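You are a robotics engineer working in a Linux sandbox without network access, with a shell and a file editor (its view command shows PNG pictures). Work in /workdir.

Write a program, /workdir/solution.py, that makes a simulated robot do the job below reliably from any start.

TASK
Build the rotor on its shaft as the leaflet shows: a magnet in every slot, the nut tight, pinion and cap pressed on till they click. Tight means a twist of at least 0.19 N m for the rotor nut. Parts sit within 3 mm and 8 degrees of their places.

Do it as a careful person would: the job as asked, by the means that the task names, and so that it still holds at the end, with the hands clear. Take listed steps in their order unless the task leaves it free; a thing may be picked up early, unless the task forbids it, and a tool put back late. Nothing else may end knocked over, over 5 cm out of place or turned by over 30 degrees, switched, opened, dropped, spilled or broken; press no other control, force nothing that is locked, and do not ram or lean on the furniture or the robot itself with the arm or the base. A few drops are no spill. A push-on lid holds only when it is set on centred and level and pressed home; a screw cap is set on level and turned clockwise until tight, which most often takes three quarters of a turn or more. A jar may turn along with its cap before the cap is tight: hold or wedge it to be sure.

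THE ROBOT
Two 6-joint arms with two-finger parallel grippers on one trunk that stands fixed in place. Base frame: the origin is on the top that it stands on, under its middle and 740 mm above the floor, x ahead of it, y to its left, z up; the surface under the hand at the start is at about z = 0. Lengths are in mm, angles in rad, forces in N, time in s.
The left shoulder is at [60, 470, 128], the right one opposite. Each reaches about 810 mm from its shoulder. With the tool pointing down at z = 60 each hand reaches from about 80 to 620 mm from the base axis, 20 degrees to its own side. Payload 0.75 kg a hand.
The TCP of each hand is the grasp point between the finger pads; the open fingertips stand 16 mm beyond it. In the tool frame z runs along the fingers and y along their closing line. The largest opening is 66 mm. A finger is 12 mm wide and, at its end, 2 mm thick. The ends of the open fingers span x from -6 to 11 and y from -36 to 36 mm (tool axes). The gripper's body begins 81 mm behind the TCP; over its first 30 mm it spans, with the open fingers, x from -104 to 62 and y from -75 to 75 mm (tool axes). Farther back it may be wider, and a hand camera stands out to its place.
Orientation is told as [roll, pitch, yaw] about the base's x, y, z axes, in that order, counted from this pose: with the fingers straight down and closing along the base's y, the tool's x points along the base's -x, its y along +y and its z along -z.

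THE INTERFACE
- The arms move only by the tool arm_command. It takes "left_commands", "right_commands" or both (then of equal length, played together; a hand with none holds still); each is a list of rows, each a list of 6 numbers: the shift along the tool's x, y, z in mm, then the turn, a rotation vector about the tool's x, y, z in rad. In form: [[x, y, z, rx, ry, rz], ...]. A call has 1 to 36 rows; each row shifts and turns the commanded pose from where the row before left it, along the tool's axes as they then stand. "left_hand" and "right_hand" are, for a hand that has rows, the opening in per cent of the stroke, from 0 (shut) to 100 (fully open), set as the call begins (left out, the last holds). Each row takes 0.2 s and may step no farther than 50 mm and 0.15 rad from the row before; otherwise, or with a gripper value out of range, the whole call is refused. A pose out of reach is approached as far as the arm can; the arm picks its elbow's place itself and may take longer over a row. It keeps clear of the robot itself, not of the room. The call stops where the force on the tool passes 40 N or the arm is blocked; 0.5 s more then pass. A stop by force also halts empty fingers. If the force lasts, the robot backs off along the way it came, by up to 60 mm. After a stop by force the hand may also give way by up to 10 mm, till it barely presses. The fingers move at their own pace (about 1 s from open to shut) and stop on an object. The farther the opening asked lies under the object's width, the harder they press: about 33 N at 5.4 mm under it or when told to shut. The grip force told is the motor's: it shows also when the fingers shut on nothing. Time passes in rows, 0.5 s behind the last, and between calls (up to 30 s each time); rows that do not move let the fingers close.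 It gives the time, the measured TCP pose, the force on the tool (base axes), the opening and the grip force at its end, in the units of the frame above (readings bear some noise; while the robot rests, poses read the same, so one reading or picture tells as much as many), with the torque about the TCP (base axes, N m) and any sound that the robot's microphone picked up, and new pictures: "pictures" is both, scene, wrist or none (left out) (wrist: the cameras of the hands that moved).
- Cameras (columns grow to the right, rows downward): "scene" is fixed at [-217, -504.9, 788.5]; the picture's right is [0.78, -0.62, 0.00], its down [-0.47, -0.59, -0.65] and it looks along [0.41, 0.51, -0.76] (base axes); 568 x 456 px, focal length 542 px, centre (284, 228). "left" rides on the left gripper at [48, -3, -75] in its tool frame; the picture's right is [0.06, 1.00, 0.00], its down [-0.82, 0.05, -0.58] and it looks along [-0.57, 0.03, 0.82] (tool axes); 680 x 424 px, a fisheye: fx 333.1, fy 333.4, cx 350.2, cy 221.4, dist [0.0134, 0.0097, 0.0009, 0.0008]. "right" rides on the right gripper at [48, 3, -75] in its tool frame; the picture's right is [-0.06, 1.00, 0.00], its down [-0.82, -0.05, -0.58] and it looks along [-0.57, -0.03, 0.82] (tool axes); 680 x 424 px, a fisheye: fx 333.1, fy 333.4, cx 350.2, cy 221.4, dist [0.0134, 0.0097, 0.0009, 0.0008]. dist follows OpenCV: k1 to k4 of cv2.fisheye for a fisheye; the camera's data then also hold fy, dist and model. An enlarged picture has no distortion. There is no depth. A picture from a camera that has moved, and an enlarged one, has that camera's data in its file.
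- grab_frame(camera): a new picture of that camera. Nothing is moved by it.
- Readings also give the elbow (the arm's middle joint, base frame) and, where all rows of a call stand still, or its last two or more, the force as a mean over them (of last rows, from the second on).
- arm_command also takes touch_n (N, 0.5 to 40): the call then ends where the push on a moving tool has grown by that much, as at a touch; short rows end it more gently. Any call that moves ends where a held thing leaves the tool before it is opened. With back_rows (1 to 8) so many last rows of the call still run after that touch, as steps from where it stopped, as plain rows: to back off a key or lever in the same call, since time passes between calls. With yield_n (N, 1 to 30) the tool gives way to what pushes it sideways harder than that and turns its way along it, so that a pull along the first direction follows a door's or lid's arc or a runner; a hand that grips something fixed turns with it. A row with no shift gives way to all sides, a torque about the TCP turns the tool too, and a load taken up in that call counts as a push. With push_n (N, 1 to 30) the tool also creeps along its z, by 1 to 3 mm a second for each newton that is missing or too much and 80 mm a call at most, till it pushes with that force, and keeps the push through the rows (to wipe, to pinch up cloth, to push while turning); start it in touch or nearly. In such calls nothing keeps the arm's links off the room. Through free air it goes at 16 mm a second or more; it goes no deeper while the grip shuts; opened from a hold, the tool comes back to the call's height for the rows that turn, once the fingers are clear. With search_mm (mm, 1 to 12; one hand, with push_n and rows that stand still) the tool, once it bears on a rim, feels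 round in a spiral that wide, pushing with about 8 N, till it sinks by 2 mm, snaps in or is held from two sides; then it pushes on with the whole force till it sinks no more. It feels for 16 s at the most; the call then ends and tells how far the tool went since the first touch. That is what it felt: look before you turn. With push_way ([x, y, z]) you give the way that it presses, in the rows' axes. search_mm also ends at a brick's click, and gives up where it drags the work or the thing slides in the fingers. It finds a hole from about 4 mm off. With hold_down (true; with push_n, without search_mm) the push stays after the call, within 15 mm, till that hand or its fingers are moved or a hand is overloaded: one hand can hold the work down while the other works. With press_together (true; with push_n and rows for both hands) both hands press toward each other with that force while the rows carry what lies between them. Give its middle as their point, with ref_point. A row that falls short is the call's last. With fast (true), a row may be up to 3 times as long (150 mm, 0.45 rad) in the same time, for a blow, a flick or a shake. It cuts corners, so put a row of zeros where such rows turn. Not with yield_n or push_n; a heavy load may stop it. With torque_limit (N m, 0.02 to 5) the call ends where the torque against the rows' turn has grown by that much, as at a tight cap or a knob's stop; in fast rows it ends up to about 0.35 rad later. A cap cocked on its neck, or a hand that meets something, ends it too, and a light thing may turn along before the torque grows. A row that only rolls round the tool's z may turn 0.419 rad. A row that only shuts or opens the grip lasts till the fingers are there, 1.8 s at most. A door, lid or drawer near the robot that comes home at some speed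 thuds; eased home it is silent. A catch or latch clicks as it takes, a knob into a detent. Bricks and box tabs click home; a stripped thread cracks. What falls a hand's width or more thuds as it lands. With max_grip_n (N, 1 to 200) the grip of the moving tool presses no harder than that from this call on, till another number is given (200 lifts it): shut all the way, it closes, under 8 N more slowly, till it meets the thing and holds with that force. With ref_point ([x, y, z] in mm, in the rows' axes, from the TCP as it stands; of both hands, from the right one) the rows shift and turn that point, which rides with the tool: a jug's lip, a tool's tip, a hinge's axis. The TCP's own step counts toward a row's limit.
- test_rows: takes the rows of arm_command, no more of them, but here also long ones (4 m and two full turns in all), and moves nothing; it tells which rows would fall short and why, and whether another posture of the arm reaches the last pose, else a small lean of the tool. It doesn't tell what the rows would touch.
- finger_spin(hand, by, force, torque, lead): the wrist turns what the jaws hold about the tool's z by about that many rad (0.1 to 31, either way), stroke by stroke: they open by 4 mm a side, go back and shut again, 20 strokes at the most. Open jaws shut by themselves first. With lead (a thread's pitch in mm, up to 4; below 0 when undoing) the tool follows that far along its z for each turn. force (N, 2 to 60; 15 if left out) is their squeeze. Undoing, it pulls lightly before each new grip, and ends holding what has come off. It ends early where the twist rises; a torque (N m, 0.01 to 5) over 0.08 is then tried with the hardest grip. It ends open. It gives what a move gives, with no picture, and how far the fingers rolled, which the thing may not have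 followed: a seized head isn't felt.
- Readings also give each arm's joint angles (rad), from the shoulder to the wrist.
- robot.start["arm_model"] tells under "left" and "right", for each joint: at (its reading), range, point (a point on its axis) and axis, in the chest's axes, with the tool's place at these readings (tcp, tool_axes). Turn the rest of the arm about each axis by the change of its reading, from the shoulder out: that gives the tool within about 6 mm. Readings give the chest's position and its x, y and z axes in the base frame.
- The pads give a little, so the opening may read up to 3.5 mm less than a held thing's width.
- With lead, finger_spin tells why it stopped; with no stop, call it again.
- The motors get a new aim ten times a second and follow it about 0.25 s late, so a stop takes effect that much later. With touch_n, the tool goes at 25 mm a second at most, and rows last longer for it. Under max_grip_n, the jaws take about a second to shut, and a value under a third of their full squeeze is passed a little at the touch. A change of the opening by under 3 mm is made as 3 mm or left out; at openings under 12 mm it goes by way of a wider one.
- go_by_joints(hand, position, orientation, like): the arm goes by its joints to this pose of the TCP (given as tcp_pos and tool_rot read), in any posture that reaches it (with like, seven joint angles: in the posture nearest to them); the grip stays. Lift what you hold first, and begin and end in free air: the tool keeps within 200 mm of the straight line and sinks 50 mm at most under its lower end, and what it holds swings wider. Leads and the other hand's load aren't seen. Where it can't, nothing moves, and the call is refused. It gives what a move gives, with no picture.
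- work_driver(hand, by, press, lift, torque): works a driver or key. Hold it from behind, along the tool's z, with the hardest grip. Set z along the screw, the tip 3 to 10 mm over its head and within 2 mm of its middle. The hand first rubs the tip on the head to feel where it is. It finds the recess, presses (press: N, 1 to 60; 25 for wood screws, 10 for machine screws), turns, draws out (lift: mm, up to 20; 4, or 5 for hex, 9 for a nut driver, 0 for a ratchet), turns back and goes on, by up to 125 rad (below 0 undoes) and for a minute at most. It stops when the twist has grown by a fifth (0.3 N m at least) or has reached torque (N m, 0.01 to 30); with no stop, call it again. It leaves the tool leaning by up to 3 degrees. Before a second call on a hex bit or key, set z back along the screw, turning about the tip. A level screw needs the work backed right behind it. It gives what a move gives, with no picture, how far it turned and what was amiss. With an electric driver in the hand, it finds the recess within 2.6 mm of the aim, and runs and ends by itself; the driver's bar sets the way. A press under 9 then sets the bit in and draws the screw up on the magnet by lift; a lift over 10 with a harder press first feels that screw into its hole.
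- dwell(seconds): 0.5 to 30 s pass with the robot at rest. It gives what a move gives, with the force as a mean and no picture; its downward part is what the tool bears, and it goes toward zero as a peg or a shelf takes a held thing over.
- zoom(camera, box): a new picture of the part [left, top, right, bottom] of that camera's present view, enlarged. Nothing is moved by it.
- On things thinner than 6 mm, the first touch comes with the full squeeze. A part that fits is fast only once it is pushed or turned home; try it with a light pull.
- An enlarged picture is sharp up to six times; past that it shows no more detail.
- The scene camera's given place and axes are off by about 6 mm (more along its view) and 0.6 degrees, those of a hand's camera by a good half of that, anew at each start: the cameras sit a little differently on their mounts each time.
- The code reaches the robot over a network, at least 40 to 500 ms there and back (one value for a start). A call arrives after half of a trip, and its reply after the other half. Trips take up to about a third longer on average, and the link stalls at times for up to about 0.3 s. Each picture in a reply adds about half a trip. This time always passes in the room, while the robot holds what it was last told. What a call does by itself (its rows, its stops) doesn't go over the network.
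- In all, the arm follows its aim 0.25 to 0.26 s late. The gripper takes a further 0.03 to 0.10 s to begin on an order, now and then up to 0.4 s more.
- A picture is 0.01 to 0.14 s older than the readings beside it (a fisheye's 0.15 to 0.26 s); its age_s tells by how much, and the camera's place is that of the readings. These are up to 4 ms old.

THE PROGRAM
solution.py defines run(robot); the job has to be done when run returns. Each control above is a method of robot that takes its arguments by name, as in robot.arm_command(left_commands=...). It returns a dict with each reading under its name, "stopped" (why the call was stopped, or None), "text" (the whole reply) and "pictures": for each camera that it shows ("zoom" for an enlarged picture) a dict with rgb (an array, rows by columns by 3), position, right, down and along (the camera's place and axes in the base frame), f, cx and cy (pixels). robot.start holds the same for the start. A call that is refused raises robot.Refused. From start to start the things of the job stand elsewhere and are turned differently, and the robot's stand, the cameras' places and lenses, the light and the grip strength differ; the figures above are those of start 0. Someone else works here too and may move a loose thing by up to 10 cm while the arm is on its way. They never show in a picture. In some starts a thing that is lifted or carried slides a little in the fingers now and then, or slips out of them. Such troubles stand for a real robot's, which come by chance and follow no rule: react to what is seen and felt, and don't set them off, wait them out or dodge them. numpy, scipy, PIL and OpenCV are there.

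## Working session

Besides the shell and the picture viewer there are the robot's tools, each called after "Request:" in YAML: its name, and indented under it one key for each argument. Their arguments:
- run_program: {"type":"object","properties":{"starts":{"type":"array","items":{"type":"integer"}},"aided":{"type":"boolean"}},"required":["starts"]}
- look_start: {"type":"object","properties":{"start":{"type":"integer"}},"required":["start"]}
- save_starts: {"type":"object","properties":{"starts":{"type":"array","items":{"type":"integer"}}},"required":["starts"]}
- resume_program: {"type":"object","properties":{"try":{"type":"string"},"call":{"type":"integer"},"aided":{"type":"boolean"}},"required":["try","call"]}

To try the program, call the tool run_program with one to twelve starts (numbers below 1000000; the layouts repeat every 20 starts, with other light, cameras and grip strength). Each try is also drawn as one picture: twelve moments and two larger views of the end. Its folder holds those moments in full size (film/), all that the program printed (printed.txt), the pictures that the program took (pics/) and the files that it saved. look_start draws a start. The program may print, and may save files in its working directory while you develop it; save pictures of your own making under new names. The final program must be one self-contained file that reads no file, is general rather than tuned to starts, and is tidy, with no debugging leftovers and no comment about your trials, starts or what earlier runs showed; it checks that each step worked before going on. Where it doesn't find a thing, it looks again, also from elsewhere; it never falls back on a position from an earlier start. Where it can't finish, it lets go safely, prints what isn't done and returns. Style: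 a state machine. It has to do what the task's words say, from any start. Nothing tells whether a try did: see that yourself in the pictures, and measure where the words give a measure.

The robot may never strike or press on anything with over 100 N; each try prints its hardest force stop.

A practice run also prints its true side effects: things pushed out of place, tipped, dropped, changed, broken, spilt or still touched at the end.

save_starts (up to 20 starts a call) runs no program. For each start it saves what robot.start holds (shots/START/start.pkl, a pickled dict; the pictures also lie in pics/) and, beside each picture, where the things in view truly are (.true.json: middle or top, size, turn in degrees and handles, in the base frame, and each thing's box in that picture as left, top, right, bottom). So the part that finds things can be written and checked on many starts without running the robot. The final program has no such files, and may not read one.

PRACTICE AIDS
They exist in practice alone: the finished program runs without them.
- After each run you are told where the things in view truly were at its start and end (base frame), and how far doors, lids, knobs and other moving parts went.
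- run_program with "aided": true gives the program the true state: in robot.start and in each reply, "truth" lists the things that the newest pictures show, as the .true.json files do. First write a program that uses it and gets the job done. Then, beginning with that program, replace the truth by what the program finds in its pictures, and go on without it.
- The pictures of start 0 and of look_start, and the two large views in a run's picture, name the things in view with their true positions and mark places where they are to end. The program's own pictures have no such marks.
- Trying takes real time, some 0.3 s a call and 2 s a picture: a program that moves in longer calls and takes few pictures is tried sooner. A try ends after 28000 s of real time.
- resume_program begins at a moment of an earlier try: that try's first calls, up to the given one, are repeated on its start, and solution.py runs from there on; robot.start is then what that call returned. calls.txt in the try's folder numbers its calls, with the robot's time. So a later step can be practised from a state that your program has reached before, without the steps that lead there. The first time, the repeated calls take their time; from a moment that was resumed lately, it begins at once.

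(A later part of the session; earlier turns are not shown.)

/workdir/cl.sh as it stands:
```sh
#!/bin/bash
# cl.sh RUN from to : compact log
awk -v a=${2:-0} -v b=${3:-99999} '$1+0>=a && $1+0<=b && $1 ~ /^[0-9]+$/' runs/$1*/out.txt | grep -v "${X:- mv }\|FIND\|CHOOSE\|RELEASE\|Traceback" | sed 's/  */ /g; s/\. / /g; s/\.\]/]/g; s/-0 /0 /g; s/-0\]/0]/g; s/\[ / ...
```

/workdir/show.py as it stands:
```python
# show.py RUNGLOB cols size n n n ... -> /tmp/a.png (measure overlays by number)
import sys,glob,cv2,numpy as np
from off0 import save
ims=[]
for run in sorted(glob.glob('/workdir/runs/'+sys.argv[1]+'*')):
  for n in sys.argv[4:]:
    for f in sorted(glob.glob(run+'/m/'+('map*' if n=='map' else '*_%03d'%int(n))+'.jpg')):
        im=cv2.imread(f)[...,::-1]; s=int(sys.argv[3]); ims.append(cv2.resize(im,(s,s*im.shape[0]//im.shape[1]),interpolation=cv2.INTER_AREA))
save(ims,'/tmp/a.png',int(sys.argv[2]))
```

```bash
cd /workdir && python3 sm.py 031 | cut -c1-260
```

```text
031_start31
 0 rin @0/0s m(0.2,-0.2) su8 F017:h0.74 sh1 z-0.1
 1 cor @61/146s F022:h0.20 m(0.3,0.6) su7 F027:h0.78 sh1 z-0.1
 2 mag @79/185s m(-0.5,0.1) su4 F036:h0.64 sh5 z0.6
 3 mag @98/228s m(-0.1,0.6) su10 F045:h0.62 sh7 z-0.1
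 4 mag @115/265s m(0.5,-0.0) su10 F054:h0.61 sh3 z0.3
 5 mag @133/303s m(0.3,0.1) su8 F067:h0.65 sh6 z0.3
 6 mag @159/360s m(-0.6,0.0) su11 F076:h0.61 sh3 z2.7 PRESS@180 z-1.3
 7 mag @190/429s m(-0.0,-0.2) su12 F088:h0.64 sh4 z0.0
 8 cor @214/482s m(-0.2,0.1) su8 sh1 z0.2
 9 mag @234/531s m(-0.4,-0.2) su10 F105:h0.74 sh7 z0.1
 10 mag @255/577s m(-0.3,-0.0) su10 F114:h0.52 F115:h0.69 sh10 z0.4
 11 mag @274/618s m(0.2,0.3) su9 F124:h0.57 sh7 z5.1 PRESS@294 z0.5
 12 mag @304/680s m(-0.3,-0.2) su9 F134:h0.64 sh8 z3.3 PRESS@326 z2.5 PRESS@334 z2.4 PRESS@341 z1.8 PRESS@348 <352:arm_command stopped in row 6 (right hand): the force on the tool passe> z1.6 PRESS@355 <360:arm_command stopped in row 6 (right hand): the force 
 13 mag @363/799s m(-0.1,0.1) su9 F148:h0.50 F149:h0.49 sh14 z1.8 PRESS@383 z-0.4
 14 mag @391/860s m(0.1,-0.4) su9 F159:h0.72 sh8 z0.5
 15 rin @412/906s m(0.3,0.2) su7 F168:h0.68 F169:h0.70 F170:h0.68 F171:h0.67 F172:h0.20 F173:h0.32 <431:the ring does not show in the fingers> RECOVER@431 m(-0.5,0.4) su8 F178:h0.70 sh1 z0.2
 16 nut @447/982s m(0.4,-0.3) su7 sh6 <506:arm_command stopped in row 27 (left hand): the torque grew by the amou> [[0.16, 0.3, 0.3, 0.32, 0.34, 0.35, 0.34, 0.37, 0.42]] z0.3
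 17 pin @520/1113s m(-0.1,-0.2) su11 sh1 z1.0 PRESS@550 <562:arm_command None heard: snap> z-0.3
 18 bea @565/1203s <570:the fingers missed the bearing> RECOVER@570 SURVEY@572 m(0.1,-0.2) su2 sh7 z7.1 PRESS@601 z0.3
 19 cap @610/1298s m(0.0,-0.1) su8 sh1 z1.5 PRESS@631 <635:arm_command None heard: snap> z0.5
 20  @638/1359s FINISH@638
031_start32
 0 rin @0/0s m(-0.2,0.1) su7 F019:h0.59 F020:h0.68 F021:h0.68 F022:h0.69 F023:h0.17 F024:h0.44 <61:the ring does not show in the fingers> RECOVER@61 m(0.2,-0.2) su8 F029:h0.52 F030:h0.65 F031:h0.64 F032:h0.65 F033:h0.20 F034:h0.39 <77:the ring does not show in
 1 cor @135/258s m(-0.4,-0.2) su7 F065:h0.76 sh0 z-0.1
 2 mag @153/296s m(-0.3,-0.3) su8 sh9 z0.2
 3 mag @181/358s m(-0.3,0.1) su10 F082:h0.64 sh7 z0.3
 4 mag @199/391s F087:h0.64 F090:h0.61 m(0.3,0.3) su9 F093:h0.78 sh7 z-0.2
 5 mag @221/431s m(0.2,0.1) su3 m(-0.4,-0.1) su6 F106:h0.60 sh6 z2.4 PRESS@256 z-1.1
 6 mag @266/509s m(-0.2,-0.2) su7 sh11 z-0.1
 7 mag @289/562s F122:h0.78 m(-0.2,0.2) su8 F125:h0.79 sh10 z0.4
 8 cor @310/603s m(0.1,-0.6) su8 sh0 z-0.6
 9 mag @338/660s m(0.6,-0.0) su9 F144:h0.77 sh11 z0.1
 10 mag @363/713s m(-0.1,0.1) su13 F153:h0.62 sh6 z0.1
 11 mag @384/752s m(-0.2,0.3) su12 F164:h0.67 sh7 z-0.2
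 12 mag @408/793s m(0.4,0.2) su9 F175:h0.75 sh11 z2.3 PRESS@433 z1.8 PRESS@446 z3.1 PRESS@454 z1.3
 13 mag @461/886s m(-0.1,-0.3) su8 F187:h0.69 sh9 z0.2
 14 mag @483/928s m(-0.1,0.1) su11 F196:h0.56 sh10 z0.2
 15 rin @501/962s m(-0.2,-0.5) su9 sh1 z-0.3
 16 nut @523/1015s m(0.2,0.4) su6 sh7 <579:arm_command stopped in row 26 (left hand): the torque grew by the amou> [[0.1, 0.27, 0.34, 0.34, 0.38, 0.37]] z0.5
 17 pin @590/1123s m(-0.6,0.2) su9 sh1 z1.4 PRESS@619 <625:arm_command None heard: snap> z0.0
 18 bea @628/1192s m(0.1,-0.5) su2 F242:h0.20 F243:h0.49 F244:h0.36 F245:h0.38 F246:h0.27 F247:h0.30 <650:the bearing does not show in the fingers> RECOVER@650 F248:h0.14 m(0.1,0.3) su1 <666:the bearing is not in the fingers> RECOVER@666 F255:f0.23 F256:f0.36 
031_start33
 0 rin @0/0s m(0.3,0.2) su7 F019:h0.70 F020:h0.70 F021:h0.70 F022:h0.70 F023:h0.70 F024:h0.30 <68:the ring does not show in the fingers> RECOVER@68 m(0.5,0.6) su10 F029:h0.70 F030:h0.70 F031:h0.70 F032:h0.70 F033:h0.70 F034:h0.32 <80:the ring does not show in 
 1 cor @150/326s m(-0.5,-0.1) su0 m(-0.4,0.3) su8 F101:h0.72 sh0 z-0.1
 2 mag @180/396s <184:arm_command None right hand out of reach, approached as far as the arm> <184:the right arm was stopped> RECOVER@184 SURVEY@185 <196:arm_command None right hand out of reach, approached as far as the arm> <196:the right arm was stopped> RE
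 3 mag @245/536s m(-0.0,-0.3) su8 F124:h0.60 sh6 z0.4
 4 mag @261/567s m(0.3,-0.4) su8 F133:h0.70 sh7 z0.2
 5 mag @277/598s m(0.0,0.2) su9 F142:h0.60 sh6 z-0.1
 6 mag @294/632s m(0.0,-0.2) su5 F152:h0.64 sh7 z-0.1
 7 mag @319/692s m(0.4,0.3) su8 F161:h0.64 sh8 z0.3
 8 cor @335/724s F165:b0.02 SURVEY@340 m(0.2,-0.5) su7 sh2 z0.2
 9 mag @386/835s m(0.1,0.5) su8 F183:h0.72 sh7 z0.1
 10 mag @405/878s m(0.2,-0.5) su10 F192:h0.55 F193:h0.69 sh2 z0.3
 11 mag @424/915s m(-0.2,0.2) su10 F202:h0.72 sh7 z-0.2
 12 mag @443/951s m(-0.3,-0.1) su9 F211:h0.56 sh8 z-0.3
 13 mag @461/986s F215:h0.78 F217:h0.71 m(0.4,0.6) su9 F224:h0.62 sh8 z-0.3
 14 mag @488/1042s SURVEY@488 <500:arm_command None right hand out of reach, approached as far as the arm> <500:the right arm was stopped> RECOVER@500 SURVEY@501 <512:arm_command None right hand out of reach, approached as far as the arm> <512:the right arm wa
```

```bash
cd /workdir
ls src runs | tail -20; W=230 ./cl.sh 031_start32 628 700 | grep -v "^ *[0-9]* [0-9.]* see .* hand r15 q0.[89]" | head -50; W=420 ./cl.sh 031_start33 180 186
```

```text
025_start21
026_start21
027_start21
028_start21
029_start21
030_start21
031_start31
031_start32
031_start33

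src:
a_geom.py
b_arm.py
c_shapes.py
d_vision.py
e_eye.py
f_bench.py
g_hand.py
h_work.py
i_job.py
 628 1192.1 see 235 r fixture r10.5 q0.97 v0.98 s0 hand[0 -0.2 0.1 -0.4 -0.3 -0.4] own[0.1 0 0 2.4 0.1 3.9]
 628 1192.1 = check [0.05 0.03 0.04 0 0 0 ]
 631 1202.6 see 236 l bench r15 q0.87 v1.00 s0 hand[-1 -0.9 -1.4 -4.3 3 2.8] own[3.6 3.6 0 0.2 -0.2 0 ]
 631 1202.6 PICK 18 bearing
 638 1214.2 CARRY 18 bearing
 640 1219.8 see 239 l fixture r59 q0.98 v0.64 s1 hand[1.4 0.3 1.9 -0.3 -7.9 -0.2] own[0 0 0 0 0 0]
 640 1219.8 ENTER 18 bearing
 646 1228.8 see 241 l fixture r59 q0.90 v0.51 s5 hand[0.2 -0.5 0 0.2 3.6 -1.1] own[0 0 0 0.1 0 0 ]
 647 1231.5 = miss [0.12 -0.52]
 647 1231.5 = sunk 1.982
 647 1231.5 LOWER 18 bearing
 650 1237.0 see 242 l hand r15 q0.20 v0.83 s1 FAIL
 650 1237.0 see 243 l hand r15 q0.49 v0.80 s10 FAIL
 650 1237.0 see 244 l hand r15 q0.36 v0.84 s2 FAIL
 650 1237.0 see 245 l hand r15 q0.38 v0.89 s15 FAIL
 650 1237.0 see 246 l hand r15 q0.27 v0.85 s1 FAIL
 650 1237.0 see 247 l hand r15 q0.30 v0.79 s7 FAIL
 650 1237.0 TROUBLE the bearing does not show in the fingers
 650 1237.0 RECOVER 18 bearing
 652 1241.0 CARRY 18 bearing
 654 1243.1 see 248 l hand r15 q0.14 v0.83 s23 FAIL
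 654 1243.1 see 250 l fixture r59 q0.76 v0.65 s2 hand[0.1 0.1 -0.3 0.5 -0.6 -3.2] own[0 0 0 -0.1 0 0 ]
 654 1243.1 ENTER 18 bearing
 660 1252.2 see 252 l fixture r59 q0.75 v0.49 s2 hand[0.5 -0.4 0 -1.4 0.7 0.5] own[0 0 0 0.1 0 0 ]
 663 1255.8 see 254 l fixture r59 q0.74 v0.49 s1 hand[-0.1 0.1 0.1 0 0.5 0.1] own[0 0 0 0 0.1 0 ]
 664 1258.5 = miss [0.09 0.26]
 664 1258.5 = sunk 1.274
 664 1258.5 LOWER 18 bearing
 666 1264.1 TROUBLE the bearing is not in the fingers
 666 1264.1 RECOVER 18 bearing
 668 1266.4 INSPECT 18 bearing
 670 1268.6 see 255 l fixture r15 q0.23 v1.00 s8 FAIL
 672 1271.5 see 256 l fixture r15 q0.36 v1.00 s15 FAIL
 674 1273.4 see 257 l fixture r15 q0.30 v1.00 s6 FAIL
 676 1275.5 see 258 l fixture r15 q0.92 v1.00 s84 FAIL
 678 1277.7 see 259 l fixture r15 q0.44 v1.00 s6 FAIL
 678 1277.7 TROUBLE the bearing is not on its seat
 678 1277.7 RECOVER 18 bearing
 679 1278.8 SURVEY 18 bearing
 691 1304.7 see 260 r bench r15 q0.07 v1.00 s1 FAIL
 691 1304.7 SURVEY 18 bearing
 180 396.1 see 103 l fixture r28 q0.99 v1.00 s0 hand[0 -0.4 -0.2 -0.7 -0.8 0.6] own[0 0 -0.2 0.7 0.9 4 ]
 180 396.1 = check [0.01 0.03 -0.11 0 0 0 ]
 183 409.6 see 104 r bench r10 q0.99 v1.00 s0 hand[-0.9 0.1 -2 0.7 2 0.1] own[-2.6 -0.8 0 0.2 0.1 7.6]
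 183 409.6 PICK 2 magnet
 184 412.2 TEXT arm_command None right hand out of reach, approached as far as the arm can: row 6 (row 6: the arm would meet the robot's body; short by 7.0 mm and 0.0 rad)
 184 412.2 TROUBLE the right arm was stopped
 184 412.2 RECOVER 2 magnet
 185 413.2 SURVEY 2 magnet
```

```bash
cd /workdir && python3 show.py 031_start32 4 335 19 20 175 176 240 243 248 255
```

```text
(no output)
```

View /tmp/a.png

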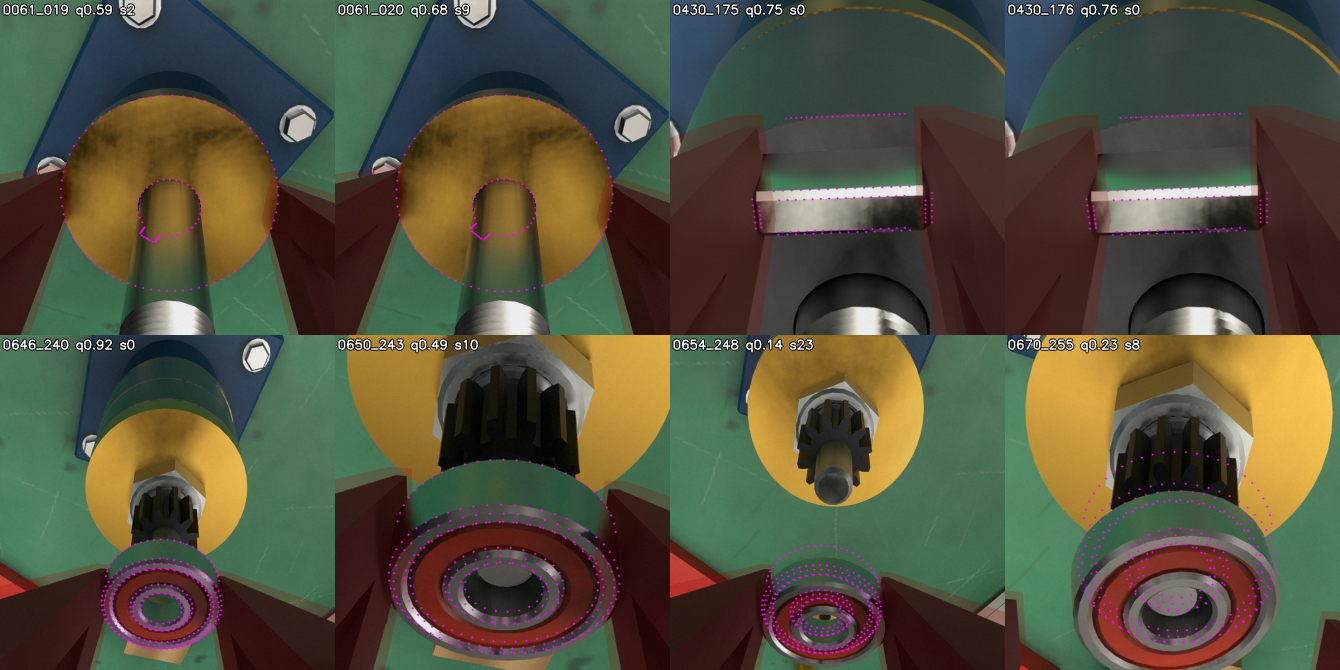

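```bash
cd /workdir && wc -l src/*.py && cat src/h_work.py
```

```text
   82 src/a_geom.py
  201 src/b_arm.py
  127 src/c_shapes.py
  168 src/d_vision.py
   68 src/e_eye.py
   80 src/f_bench.py
  120 src/g_hand.py
  298 src/h_work.py
  326 src/i_job.py
 1470 total


# ---------------------------------------------------------------- the parts and their order

# grip: the part's pose in the hand; turn: the angle between equally good grips; fits: the same for its seat;
# rest: the height at which it is laid out; stub: how far it reaches below its origin; weight: its load in N;
# push: the fingers' opening for pressing on it, and the height of the face that they press on.
Part = namedtuple("Part", "shape width opening grip turn fits rest stub weight push")
FREE, KEYED = np.pi / 12, 2 * np.pi
PARTS = {
    "ring": Part(RING, 56, 66, upright(-3, 0, -1.5), FREE, KEYED, 0, 0, 2.0, (30, 8)),
    "core": Part(CORE, 56, 66, upright(-3, 0, -6), FREE, KEYED, 0, 0, 3.4, (26, 20)),
    "magnet": Part(MAGNET, 18, 28, upright(-2.5, 0, -13), np.pi, np.pi, TRAY_FLOOR, 0, 0, (6, 20)),
    "nut": Part(NUT, 24, 40, upright(0, 0, -2.7), np.pi / 3, FREE, 0, 0, 0, None),
    "pinion": Part(PINION, 20.6, 36, upright(-3, 0, -3, np.pi / 12), np.pi / 6, FREE, BLOCK_HEIGHT, 12, 0, (13.5, 14)),
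    "bearing": Part(BEARING, 30, 44, pitched(np.eye(4), 0.25) @ upright(-3, 0, -2.5), FREE, FREE, 0, 0, 0, (20, 9)),
    "cap": Part(CAP, 17, 32, upright(-3, 0, -6), FREE, FREE, 0, 0, 0, (0, 15)),
}
CLICKING = ("pinion", "cap")

# seat: the height at which the part ends; mouth: the height at which it begins to enter.
Step = namedtuple("Step", "kind seat mouth slot", defaults=[None])
PINION_TOP = SHAFT_TOP + JOURNAL_TOP
STEPS = [Step("ring", COLLAR, SHAFT_TOP),
         Step("core", 54, SHAFT_TOP), *(Step("magnet", 54, 74, slot) for slot in range(6)),
         Step("core", 74, SHAFT_TOP), *(Step("magnet", 74, 94, slot) for slot in range(6)),
         Step("ring", 94, SHAFT_TOP), Step("nut", STACK_TOP, SHAFT_TOP), Step("pinion", SHAFT_TOP, SHAFT_TOP),
         Step("bearing", SHAFT_TOP + GEAR_HEIGHT - 0.3, PINION_TOP), Step("cap", PINION_TOP - 9.2, PINION_TOP)]


# ---------------------------------------------------------------- what is known of the work

Spot = namedtuple("Spot", "kind side place score pocket", defaults=[None])
POCKETS = [upright(x, y, TRAY_FLOOR) for y in (33, -33) for x in range(-90, 91, 36)]
POLE = [(0, 0, 25, 999), (0, 0, 45, 60)]
LOOK_HEIGHT = 62.0
LINES = (170, 240, 130, 205)
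LEANS = sorted(((a, b) for a in (0, -0.07, 0.07) for b in (0, -0.07, 0.07)), key=norm)
STEADY, SLID = [0.5, 0.2, 0.3, 0.003, 0.003, 0.02], [2.5, 0.3, 2.5, 0.02, 0.08, 0.06]


def turns(angle):
    return [upright(0, 0, 0, yaw) for yaw in np.arange(0, 2 * np.pi - 0.01, angle)]


class Work:
    """Keeps track of the parts on the bench, in the hand and on the shaft, and measures them."""

    def __init__(self, robot):
        self.robot = robot
        self.arms = {side: Arm(robot, side) for side in ("right", "left")}
        self.arm = self.spot = self.held = self.core = self.tray = None
        self.spots, self.duds, self.emptied, self.leaflet = [], [], set(), {}
        self.yaws = []

    @property
    def done(self):
        return len(self.yaws)

    @property
    def step(self):
        return STEPS[self.done]

    @property
    def part(self):
        return PARTS[self.step.kind]

    def top(self):
        """The height of the rotor as it stands."""
        return max([SHAFT_TOP] + [step.seat + PARTS[step.kind].shape.height for step in STEPS[:self.done]])

    def safe_height(self):
        """The height of the fingertips at which they and their load pass over everything."""
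        return self.top() + 18 + (0 if self.held is None else self.part.stub - self.held[2, 3])

    def posts(self, but=None):
        """What stands in the way of the arm at work, as upright posts, but for what stands at a place."""
        arm = self.arm
        x, y = arm.fixture[:2, 3]
        posts = [*POLE, (*arm.shoulder, 75, 999), (*arm.shoulder, 110, 25),
                 (x, y, 55, 9), (x, y, 28, STACK_TOP), (x, y, 14, self.top()), *self.leaflet.get(arm.side, [])]
        for spot in self.spots:
            shape = PARTS[spot.kind].shape
            if spot.side == arm.side and spot.score > 0.6 and (but is None or norm(spot.place[:2, 3] - but) > 25):
                posts.append((*spot.place[:2, 3], shape.radius, spot.place[2, 3] + shape.height))
        return np.array(posts, float)

    def rotor(self):
        """The fixture's shape with the parts on it. Only those that sit without play lend it their edges."""
        rotor = FIXTURE
        for step, yaw in zip(STEPS, self.yaws):
            shape = PARTS[step.kind].shape
            if step.slot is None:
                posts = [(radius, step.seat + foot, step.seat + top)
                         for radius, foot, top in [(shape.radius + 1, 0, shape.level), *shape.posts]]
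                firm = step.kind in ("nut", "pinion")
                rotor = rotor.within(posts, [moved(upright(0, 0, step.seat, yaw), shape.edges)] * firm)
        return rotor

    def seat(self):
        """Where the part in work is to end, in the arm's frame."""
        step = self.step
        if step.slot is None:
            return self.arm.fixture @ upright(0, 0, step.seat)
        return self.arm.fixture @ self.core @ upright(0, 0, 0, SLOT_ANGLES[step.slot]) @ upright(SLOT_RADIUS, 0, 0)

    def load(self):
        """The corners of a body that holds the part in the fingers, in the hand's axes."""
        shape = self.part.shape
        if self.step.kind == "magnet":
            return apply(self.held, [(x, y, z) for x in (-3.5, 3.5) for y in (-10, 10) for z in (-0.5, 21)])
        return drum(self.held, shape.radius + 1.5, -1 - self.part.stub, shape.height + 1)

    def gripping(self):
        return abs(self.arm.width - self.part.width) < 3.5

    # ------------------------------------------------------------ choosing poses

    def hand_over_seat(self, height, fit, held, aside=0.0):
        """The hand's pose that has the part's lowest point at this height over the mouth of its seat."""
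        step = self.step
        hand = raised(self.seat() @ fit, step.mouth + self.part.stub + height - step.seat) @ inv(held)
        return frame(rot([0, 0, yaw_of(hand)]) @ [aside, 0, 0]) @ hand

    def best_fit(self, held):
        """The room that the best turn of the part on its seat leaves the arm, and that turn."""
        arm, part, posts = self.arm, self.part, np.array(POLE, float)
        aside = 0 if self.step.kind == "magnet" else part.shape.radius + 8
        options = []
        for fit in turns(part.fits):
            poses = [self.hand_over_seat(16, fit, held, way) for way in (0, aside)]
            room = arm.comfort(poses, part.width, posts)
            if self.step.kind == "magnet":
                room -= 22 * (apply(inv(poses[0]), arm.fixture[:3, 3])[0] < 0)
            elif room > -np.inf:
                room -= abs(arm.posture(poses[0])[ROLL])
            options.append((room, fit))
        return max(options, key=lambda option: option[0])

    def best_grip(self, place, keyed):
        """The hand's pose for taking the part at a place that leaves the arm the most room."""
        arm, part, posts = self.arm, self.part, self.posts(place[:2, 3])
        options = []
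        for turn in turns(part.turn):
            hand = place @ turn @ inv(part.grip)
            room = arm.comfort([hand, hovering(hand, place, part)], part.opening, posts)
            if room > -np.inf:
                room = min(room, self.best_fit(inv(hand) @ place)[0] + 5) if keyed else room
                options.append((room - 2 * abs(arm.posture(hand)[ROLL] - arm.joints[ROLL]), hand))
        room, hand = max(options, key=lambda option: option[0], default=(-np.inf, None))
        if room == -np.inf:
            raise Trouble("the %s is out of reach" % self.step.kind)
        return hand

    def use(self, side):
        """Put one arm to work, with the other out of its way."""
        if self.arm not in (None, self.arms[side]):
            self.arm.park(self.safe_height(), self.posts())
        self.arm = self.arms[side]
        return self.arm

    def travel(self, goal, **options):
        self.arm.travel(goal, self.safe_height(), self.posts(), **options)

    # ------------------------------------------------------------ looking at the rotor

    def look(self, points=()):
        """A picture of these points. The part in the fingers is measured in it, then left out of it."""
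        arm, part = self.arm, self.part
        if self.held is None:
            return arm.look(points)
        if not self.gripping():
            raise Trouble("the %s is not in the fingers" % self.step.kind)
        picture = arm.look([*points, *apply(arm.hand(), self.load() * [1.3, 1.3, 1])])
        held = arm.measure(picture, part.shape, HELD, self.held, STEADY, 1.5, least=0.8)
        for tilt in (0, 0.2, -0.2, 0.4, -0.4):
            if held is None:
                guess = frame((-3, 0, 4)) @ pitched(np.eye(4), tilt) @ frame((3, 0, -4)) @ self.held
                held = arm.measure(picture, part.shape, HELD, guess, SLID, 7, 0.15, SCALES, 0.7)
        if held is None:
            raise Trouble("the %s does not show in the fingers" % self.step.kind)
        self.held = held
        picture.cover(apply(inv(arm.mount), self.load()))
        return picture

    def look_at_fixture(self, reach=4.0):
        """Measure the fixture. Gives the picture, or None if it does not show."""
        arm, wide = self.arm, reach > 10
        picture = self.look([*drum(arm.fixture, 60, 0, 0), *drum(arm.fixture, 16, STACK_TOP, self.top())])
        found = arm.measure(picture, self.rotor(), FIXED, np.eye(4), EXACT, reach, 0.1 * wide,
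                            SCALES if wide else (1.0,), 0.5)
        return None if found is None else picture

    def look_at_core(self):
        """Measure the top core with its empty slots. Gives the picture, or None if it does not show."""
        arm = self.arm
        picture = self.look(drum(arm.fixture @ self.core, 32, 20, 20))
        shape = Shape(28, 20, 0, [arc(28, 20), SLOTS[len(SLOTS) // 6 * self.step.slot:]], [keyed_bore(20)],
                      [(9, 0, SHAFT_TOP - self.core[2, 3])])
        core = arm.measure(picture, shape, FIXED, self.core, [0.2, 0.2, 0.1, 0.002, 0.002, 0.02], 4)
        if core is None:
            return None
        self.core = upright(*core[:2, 3], self.core[2, 3], yaw_of(core))
        return picture

    def look_at_seat(self):
        if not (self.look_at_core() if self.step.kind == "magnet" else self.look_at_fixture()):
            raise Trouble("the seat of the %s does not show" % self.step.kind)

    def look_at_fitted(self, proud):
        """The place on the fixture of the part in work, sought about so far above its seat, or None."""
        arm, step, part = self.arm, self.step, self.part
        guess = raised(self.seat(), proud)
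        picture = arm.look(drum(guess, part.shape.radius + 8, 0, part.shape.height))
        if step.kind == "magnet":
            return arm.measure(picture, MAGNET_TOP, FIXED, inv(arm.fixture) @ guess, [0.4, 0.4, 2, 0.02, 0.02, 0.03],
                               2.5, 0, SCALES, 0.72)
        shape = part.shape.within([(8.1, 0, SHAFT_TOP - guess[2, 3])] * (step.mouth == SHAFT_TOP))
        return arm.measure(picture, shape, FIXED, inv(arm.fixture) @ guess, [0.3, 0.3, 3, 0.015, 0.015, 0.1],
                           4, 0.1 if part.fits == KEYED else np.pi, SCALES, 0.7)

    # ------------------------------------------------------------ looking over the bench

    def lock_on(self, picture, lean):
        """Try to fit the fixture, with a guess at how far the hand leans from its readings."""
        arm = self.arm
        arm.offsets[[FOREARM, WRIST]] = lean
        found, _ = match(picture, FIXTURE, arm.sight(picture, FIXED, np.eye(4)), 30, 1, SCALES[::2])[0]
        found = arm.camera(picture) @ found
        arm.fixture = upright(*found[:2, 3], 0, yaw_of(found))
        return arm.measure(picture, FIXTURE, FIXED, np.eye(4), EXACT, 15, 0.1, SCALES, 0.7) is not None

    def calibrate(self, bench):
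        """Find the fixture, and learn the arm's offsets by looking at it from three sides."""
        arm = self.arm
        for spot, _ in bench.find("fixture", [(arm.shoulder, 130), ((0, 0), 80)], 0.25):
            toward = (spot - arm.shoulder) / norm(spot - arm.shoulder)
            arm.fixture = upright(*spot, 0, np.pi)
            self.travel(arm.facing(*(spot - 50 * toward), 160))
            pictures = [arm.look(drum(arm.fixture, 85, 0, 60))]
            if any(self.lock_on(pictures[0], lean) for lean in LEANS):
                break
        else:
            raise Trouble("the fixture is not to be found")
        for roll in (1.9, -1.9, 0):
            self.travel(arm.facing(*(arm.fixture[:2, 3] - 15 * toward), SHAFT_TOP + 25, roll))
            pictures.append(self.look_at_fixture(15))
        if None in pictures:
            raise Trouble("the fixture does not show from all sides")
        arm.fixture = arm.fixture @ min(turns(np.pi / 2), key=lambda turn: self.key_brightness(pictures, turn))

    def key_brightness(self, pictures, turn):
        """How bright the pictures are where the black key would be if the fixture had this turn."""
        values = []
        for picture in pictures:
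            pose = self.arm.sight(picture, FIXED, turn)
            pixels = picture.project(apply(pose, FIXTURE.shown(KEY, inv(pose)[:3, 3])[:, :3]))[None]
            if pixels.size:
                values += picture.sample(picture.smooth, pixels)[picture.sees(pixels)].max(1).tolist()
        return np.median(values) if values else np.inf

    def scan(self, x):
        """Pictures of the arm's side of the bench, taken along a line."""
        arm, pictures = self.arm, []
        for y, pitch in ((310, 0.25), (200, 0.25), (90, 0.25), (90, 0)):
            self.travel(pitched(upright(x, y * arm.sign, 224, -arm.sign * np.pi / 2), pitch), opening=66)
            pictures.append(arm.glance())
        return pictures

    def chart(self, pictures):
        """Note what the pictures of the arm at work show on the bench."""
        arm = self.arm
        bench = BenchMap(arm, pictures)
        skip = [(arm.shoulder, 120), ((0, 0), 60), (arm.fixture[:2, 3], 55), ((200, -600 * arm.sign), 540)]
        self.spots = [spot for spot in self.spots if spot.side != arm.side]
        for kind in ("ring", "core", "nut", "pinion", "bearing", "cap"):
            for place, score in bench.find("block" if kind == "pinion" else kind, skip):
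                self.spots.append(Spot(kind, arm.side, upright(*place, PARTS[kind].rest), score))
        tray = bench.tray()
        if tray is not None and tray[1, 3] * arm.sign > 0:
            if self.tray is not None and tray[:3, 0] @ self.tray[:3, 0] < 0:
                tray = tray @ upright(0, 0, 0, np.pi)
            self.tray = tray
            self.spots += [Spot("magnet", arm.side, tray @ pocket, 1.0, number)
                           for number, pocket in enumerate(POCKETS) if number not in self.emptied]
        pale = bench.largest("pale", 25)
        self.leaflet[arm.side] = [(x, y, 8, 135) for x, y in np.unique(np.round(pale / 16) * 16, axis=0)]

    def promise(self, spot):
        """How likely a spot is to hold the part in work. Each vain look at it counts against it."""
        vain = sum(norm(dud - spot.place[:2, 3]) < 15 for dud in self.duds)
        own_side = spot.place[1, 3] * self.arms[spot.side].sign > 0
        return (spot.kind == self.step.kind) * (spot.score + 0.2 * own_side) * 0.4 ** vain


def hovering(hand, place, part):
    """The pose above a grip from which the hand looks at the part."""
    return raised(hand, LOOK_HEIGHT + max(place[2, 3] - part.rest, 0) - hand[2, 3])
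```

```bash
cd /workdir && cat src/i_job.py
```

```text
# ---------------------------------------------------------------- the job

SHIFTS = [(0, 0), (0, 0), (0, 0), (0.8, 0), (-0.8, 0), (0, 0.8), (0, -0.8), (1.5, 0), (-1.5, 0)]
FORCES = (12, 18, 25, 34, 34)
KEY_TOP = 101.0
PITCH, ROLL_END, TIGHT = 1.5, 2.9, 0.36
# How often each of these may come up in one step.
PATIENCE = {"trouble": 12, "survey": 8, "miss": 2 * len(SHIFTS), "press": len(FORCES) + 2, "stroke": 20}


class Job(Work):
    """The state machine. Each state is a method that gives the name of the next."""

    def __init__(self, robot):
        super().__init__(robot)
        self.ready = []
        self.tries = Counter()
        self.fit = self.place = None
        self.at_seat, self.proud, self.reason = False, 0.0, ""

    def run(self, state="prepare"):
        while state:
            try:
                state = getattr(self, state)()
            except (Trouble, self.robot.Refused) as trouble:
                self.reason = str(trouble)
                self.tries["trouble"] += 1
                worn_out = any(self.tries[what] > limit for what, limit in PATIENCE.items())
                state = {"give_up": "finish", "finish": None}.get(state, "give_up" if worn_out else "recover")
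        if self.done < len(STEPS):
            print("Not done (%s): %s" % (self.reason, ", ".join(step.kind for step in STEPS[self.done:])))

    def count(self, what, complaint):
        """Count one more try of a kind. Gives the number of those before it."""
        self.tries[what] += 1
        if self.tries[what] > PATIENCE[what]:
            raise Trouble(complaint % self.step.kind)
        return self.tries[what] - 1

    def regrip_nut(self):
        """Let go of the nut, roll back and take it by its flats."""
        arm, part = self.arm, self.part
        arm.anchor()
        arm.set_fingers(part.opening)
        arm.twist(arm.joints[ROLL] - ROLL_END + part.turn / 2)
        picture = arm.look(drum(arm.fixture, 32, STACK_TOP, SHAFT_TOP))
        arm.measure(picture, STACK, FIXED, np.eye(4), [0.3, 0.3, 0.1, 0.002, 0.002, 0.01], 4, 0, FINE_SCALES)
        nut = self.look_at_fitted(self.proud)
        if nut is None:
            raise Trouble("the nut does not show on the shaft")
        self.proud = nut[2, 3] - self.step.seat
        hand = arm.fixture @ upright(0, 0, nut[2, 3], yaw_of(nut)) @ inv(part.grip)
        hand = hand @ upright(0, 0, 0, part.turn * round(yaw_of(inv(hand) @ arm.hand()) / part.turn))
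        if arm.hand()[2, 3] > hand[2, 3] + 6:
            arm.go(raised(hand, arm.hand()[2, 3] - hand[2, 3]), hand, step=8)
        arm.settle(arm.posture(hand), 0.7, 0.8)
        arm.set_fingers(0)
        if not self.gripping():
            raise Trouble("the fingers missed the nut")

    # ------------------------------------------------------------ states

    def prepare(self):
        """Get each arm to know its fingertips, the fixture and its side of the bench."""
        if self.arm is None:
            for arm in self.arms.values():
                arm.go(arm.parking, opening=66)
        for side in self.arms:
            if side not in self.ready:
                arm = self.use(side)
                arm.forget()
                if not arm.find_fingertips():
                    arm.go(arm.parking @ frame((25 * self.tries["trouble"] % 110 + 25, 0, 0)))
                    raise Trouble("the fingertips do not show")
                pictures = self.scan(LINES[self.tries["trouble"] % len(LINES)])
                self.calibrate(BenchMap(arm, pictures))
                self.chart(pictures)
                self.ready.append(side)
        self.tries.clear()
        return "choose"

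    def choose(self):
        """Choose the likeliest place of the next part."""
        if self.done == len(STEPS):
            return "finish"
        self.at_seat = False
        spot = max(self.spots, key=self.promise, default=None)
        if spot is None or self.promise(spot) < 0.15:
            return "survey"
        self.spot = spot
        self.spots = [other for other in self.spots if other is not spot]
        self.use(spot.side).clicks = 0
        if self.step.slot == 0:
            self.core = upright(0, 0, self.step.seat)
        return "find"

    def survey(self):
        """Look over the bench again: by turns with each arm, and from other places each time."""
        before = self.count("survey", "no %s is to be found")
        sides = sorted(self.arms, key=lambda side: self.spot is not None and side != self.spot.side)
        self.use(sides[before // 2 % 2])
        self.chart(self.scan(LINES[(before % 2 + before // 4 * 2) % len(LINES)]))
        return "choose"

    def find(self):
        """Look at the part from above, till the hand stands as it will take it."""
        arm, part, place = self.arm, self.part, self.spot.place
        self.duds.append(place[:2, 3])
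        self.travel(hovering(self.best_grip(place, False), place, part), opening=part.opening)
        reach, turn = (12, 0.15) if self.step.kind == "magnet" else (18, np.pi)
        shape = part.shape.within([(20, 0, 8)] * (self.step.kind == "magnet"))
        for _ in range(3):
            picture = arm.look(drum(place, part.shape.radius + reach, 0, part.shape.height))
            place = arm.measure(picture, shape, BENCH, place, [reach, reach, 0.4, 0.003, 0.003, 0.2],
                                reach, turn, FINE_SCALES)
            if place is None:
                return "survey"
            place = upright(*place[:2, 3], part.rest, yaw_of(place))
            hover = hovering(self.best_grip(place, part.fits == KEYED), place, part)
            step = between(arm.hand(), hover)
            if norm(step[:2]) < 10 and norm(step[3:]) < 0.35:
                break
            if norm(step[3:]) < 0.6:
                arm.go(hover)
            else:
                self.travel(hover)
            reach, turn = 6, 0.1
        self.place = place
        self.duds.pop()
        self.spots = [spot for spot in self.spots if norm(spot.place[:2, 3] - place[:2, 3]) > 20]
        return "pick"

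    def pick(self):
        """Take the part and see how it lies in the fingers."""
        arm, part, place = self.arm, self.part, self.place
        hand = self.best_grip(place, part.fits == KEYED)
        arm.go(raised(hand, part.shape.height + part.grip[2, 3] + 8), hand, step=12)
        arm.settle(arm.posture(hand), 0.7, 1.0)
        arm.set_fingers(0)
        if not self.gripping():
            raise Trouble("the fingers missed the %s" % self.step.kind)
        self.held = inv(arm.hand()) @ place
        self.held[1, 3] = 0
        arm.weight = part.weight
        arm.go(raised(arm.hand(), 25), step=8)
        self.look()
        self.emptied.add(self.spot.pocket)
        return "carry"

    def carry(self):
        """Bring the part next to its seat and look at both."""
        self.fit = self.best_fit(self.held)[1]
        if self.step.kind == "magnet":
            self.travel(self.hand_over_seat(18, self.fit, self.held))
        else:
            self.travel(self.hand_over_seat(14, self.fit, self.held, self.part.shape.radius + 8))
        self.look_at_seat()
        return "enter"

    def enter(self):
        """Line the part up over its seat and dip it in."""
        arm, kind = self.arm, self.step.kind
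        shift = frame((*SHIFTS[self.tries["miss"] % len(SHIFTS)], 0))
        goal = self.hand_over_seat(0, self.fit, self.held) @ shift
        for _ in range(3):
            hover = arm.dipped(arm.posture(goal), -16 if kind == "magnet" else -6)
            if norm(arm.hand(hover)[:3, 3] - arm.hand()[:3, 3]) > 4:
                arm.move(arm.chain.line(arm.joints, hover, 10))
            arm.settle(hover, 0.35, 2.5)
            self.look_at_seat()
            goal = self.hand_over_seat(0, self.fit, self.held) @ shift
            gap = arm.hand()[2, 3] - goal[2, 3]
            self.miss = between(goal, arm.hand(arm.dipped(arm.joints, gap)))[:2]
            if np.abs(self.miss).max() < 0.6:
                break
        self.at_seat, self.proud = True, 0.0
        arm.move([arm.dipped(arm.joints, depth) for depth in (gap / 2, gap - 1, gap + 2, gap + 5, gap + 9)], free=False)
        self.sunk = goal[2, 3] - arm.hand()[2, 3]
        if self.sunk > (0.6 if kind == "bearing" else 3.5):
            return "lower"
        arm.move([arm.dipped(arm.joints, -gap - 2)], free=False)
        self.count("miss", "the %s does not enter")
        return "enter" if kind == "magnet" else "carry"

    def lower(self):
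        """Slide the part down as far as the fingers can take it, and make sure that it came along."""
        arm, step, part = self.arm, self.step, self.part
        seated = self.hand_over_seat(step.seat - step.mouth - part.stub, self.fit, self.held)
        if part.fits == KEYED:
            for yaw in (0, 0.04, -0.04, 0.08, -0.08):
                goal = raised(seated, KEY_TOP - 7 - step.seat) @ upright(0, 0, 0, yaw)
                arm.go(goal, step=6, free=False)
                if arm.hand()[2, 3] < goal[2, 3] + 3:
                    break
                arm.go(raised(goal, 9), step=6, free=False)
            else:
                raise Trouble("the %s does not pass the key" % step.kind)
            if step.seat < KEY_TOP - 8:
                arm.go(seated @ upright(0, 0, 0, yaw), step=6, free=False)
        elif step.kind == "magnet":
            arm.go(raised(seated, step.mouth + 2 - seated[2, 3]), step=6, free=False)
        elif step.kind == "bearing":
            arm.press(arm.route([seated], 2), 8)
        elif step.kind != "nut":
            arm.go(seated, step=4, free=False)
        self.look()
        self.proud = (arm.hand() @ self.held)[2, 3] - step.seat
        self.short = self.proud
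        if self.proud > step.mouth + part.stub - step.seat - 2:
            self.count("miss", "the %s does not enter")
            raise Trouble("the %s has not gone in" % step.kind)
        self.held, arm.weight = None, 0.0
        if step.kind == "nut":
            return "screw"
        arm.set_fingers(part.opening)
        self.proud *= step.kind != "magnet"
        return "inspect"

    def screw(self):
        """Turn the nut by one stroke, the last of its way slowly, till it resists."""
        arm = self.arm
        if self.count("stroke", "the %s does not get tight"):
            self.regrip_nut()
        stroke = arm.joints[ROLL] + ROLL_END
        quick = np.clip((self.proud - 0.8) * 2 * np.pi / PITCH, 0, stroke)
        if arm.twist(quick, torque_limit=0.3) and arm.twist(stroke - quick, 0.06, torque_limit=0.2):
            return "screw"
        return "tighten" if "torque grew" in arm.text and self.proud < 2.5 else "screw"

    def tighten(self):
        """Twist the seated nut in small steps, till it has borne the full torque."""
        arm, torques = self.arm, []
        while len(torques) < 14 and np.sum(np.greater(torques, TIGHT)) < 2 and arm.twist(0.015):
            torques.append(arm.torque)
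        self.note = torques
        if np.sum(np.greater(torques, TIGHT - 0.06)) < 2 or not self.gripping():
            return "screw"
        arm.anchor()
        arm.set_fingers(self.part.opening)
        self.tries["tight"], self.proud = 1, 0.0
        return "inspect"

    def inspect(self):
        """See how the part sits, and say what it still needs."""
        arm, step = self.arm, self.step
        view = upright(*self.seat()[:2, 3], step.seat + self.proud + self.part.shape.height + 15, yaw_of(arm.hand()))
        rise = max(view[2, 3] - arm.hand()[2, 3], 0)
        arm.go(raised(arm.hand(), rise), step=10)
        place = self.look_at_fitted(self.proud)
        for shift, proud in ((6, 0), (0, self.proud), (10, (step.mouth - step.seat) / 2), (3, step.mouth - step.seat)):
            if place is None:
                arm.go(raised(view, max(self.top() + 8 - view[2, 3], proud)) @ frame((shift, 0, 0)), step=10)
                place = self.look_at_fitted(proud)
        if place is None or place[2, 3] < step.seat - 3:
            self.at_seat = False
            raise Trouble("the %s is not on its seat" % step.kind)
        self.proud = place[2, 3] - step.seat
        self.check = between(inv(arm.fixture) @ self.seat(), place)
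        if step.kind == "nut" and (self.proud > 1.5 or not self.tries["tight"]):
            self.tries["stroke"] += 1
            return "screw"
        unheard = step.kind in CLICKING and not arm.clicks and self.tries["press"] < len(FORCES)
        if unheard or self.proud > (1.6 if step.kind == "magnet" else 1.0):
            return "press"
        self.yaws.append(yaw_of(place))
        self.tries.clear()
        self.duds.clear()
        return "choose"

    def press(self):
        """Press on the part with the fingertips, harder each time."""
        arm = self.arm
        force = FORCES[min(self.count("press", "the %s does not go home"), len(FORCES) - 1)]
        opening, height = self.part.push
        home = upright(*self.seat()[:2, 3], self.step.seat + height, yaw_of(arm.hand())) @ frame((3.3, 0, 0))
        over = raised(home, max(self.proud, 0) + 4)
        clear = raised(home, max(self.top() + 6 - home[2, 3], self.proud + self.part.shape.height - height + 8))
        arm.go(clear, step=10, opening=opening)
        arm.settle(arm.posture(clear), 0.6, 2)
        arm.go(over, step=6)
        arm.settle(arm.posture(over), 0.6, 2)
        path = arm.route([home], 2)
        arm.move(path[:2], free=False)
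        arm.press(path[1:], force)
        self.proud = 0.0
        return "inspect"

    def recover(self):
        """Take the load off the arm, get clear, and go on from where the part now is."""
        arm = self.arm
        if arm is None:
            return "prepare"
        arm.anchor()
        if len(self.ready) < len(self.arms):
            return "prepare"
        if self.done == len(STEPS):
            return "finish"
        if self.held is not None and self.gripping():
            arm.go(raised(arm.hand(), max(self.safe_height() - arm.hand()[2, 3], 5)), step=8, free=False)
            return "carry"
        self.held, arm.weight = None, 0.0
        if arm.width < self.part.opening - 3:
            arm.set_fingers(self.part.opening)
        return "inspect" if self.at_seat else "survey"

    def give_up(self):
        """Put down what is in the fingers, where it came from."""
        arm = self.arm
        arm.anchor()
        if self.held is not None and self.gripping():
            hand = self.place @ inv(self.held)
            self.travel(raised(hand, 30))
            arm.follow(arm.route([hand], 4), free=False, touch_n=15)
        self.held, arm.weight = None, 0.0
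        arm.set_fingers(self.part.opening)
        return "finish"

    def finish(self):
        """Get the hand clear."""
        self.arm.park(self.safe_height(), self.posts())


def run(robot):
    Job(robot).run()
```

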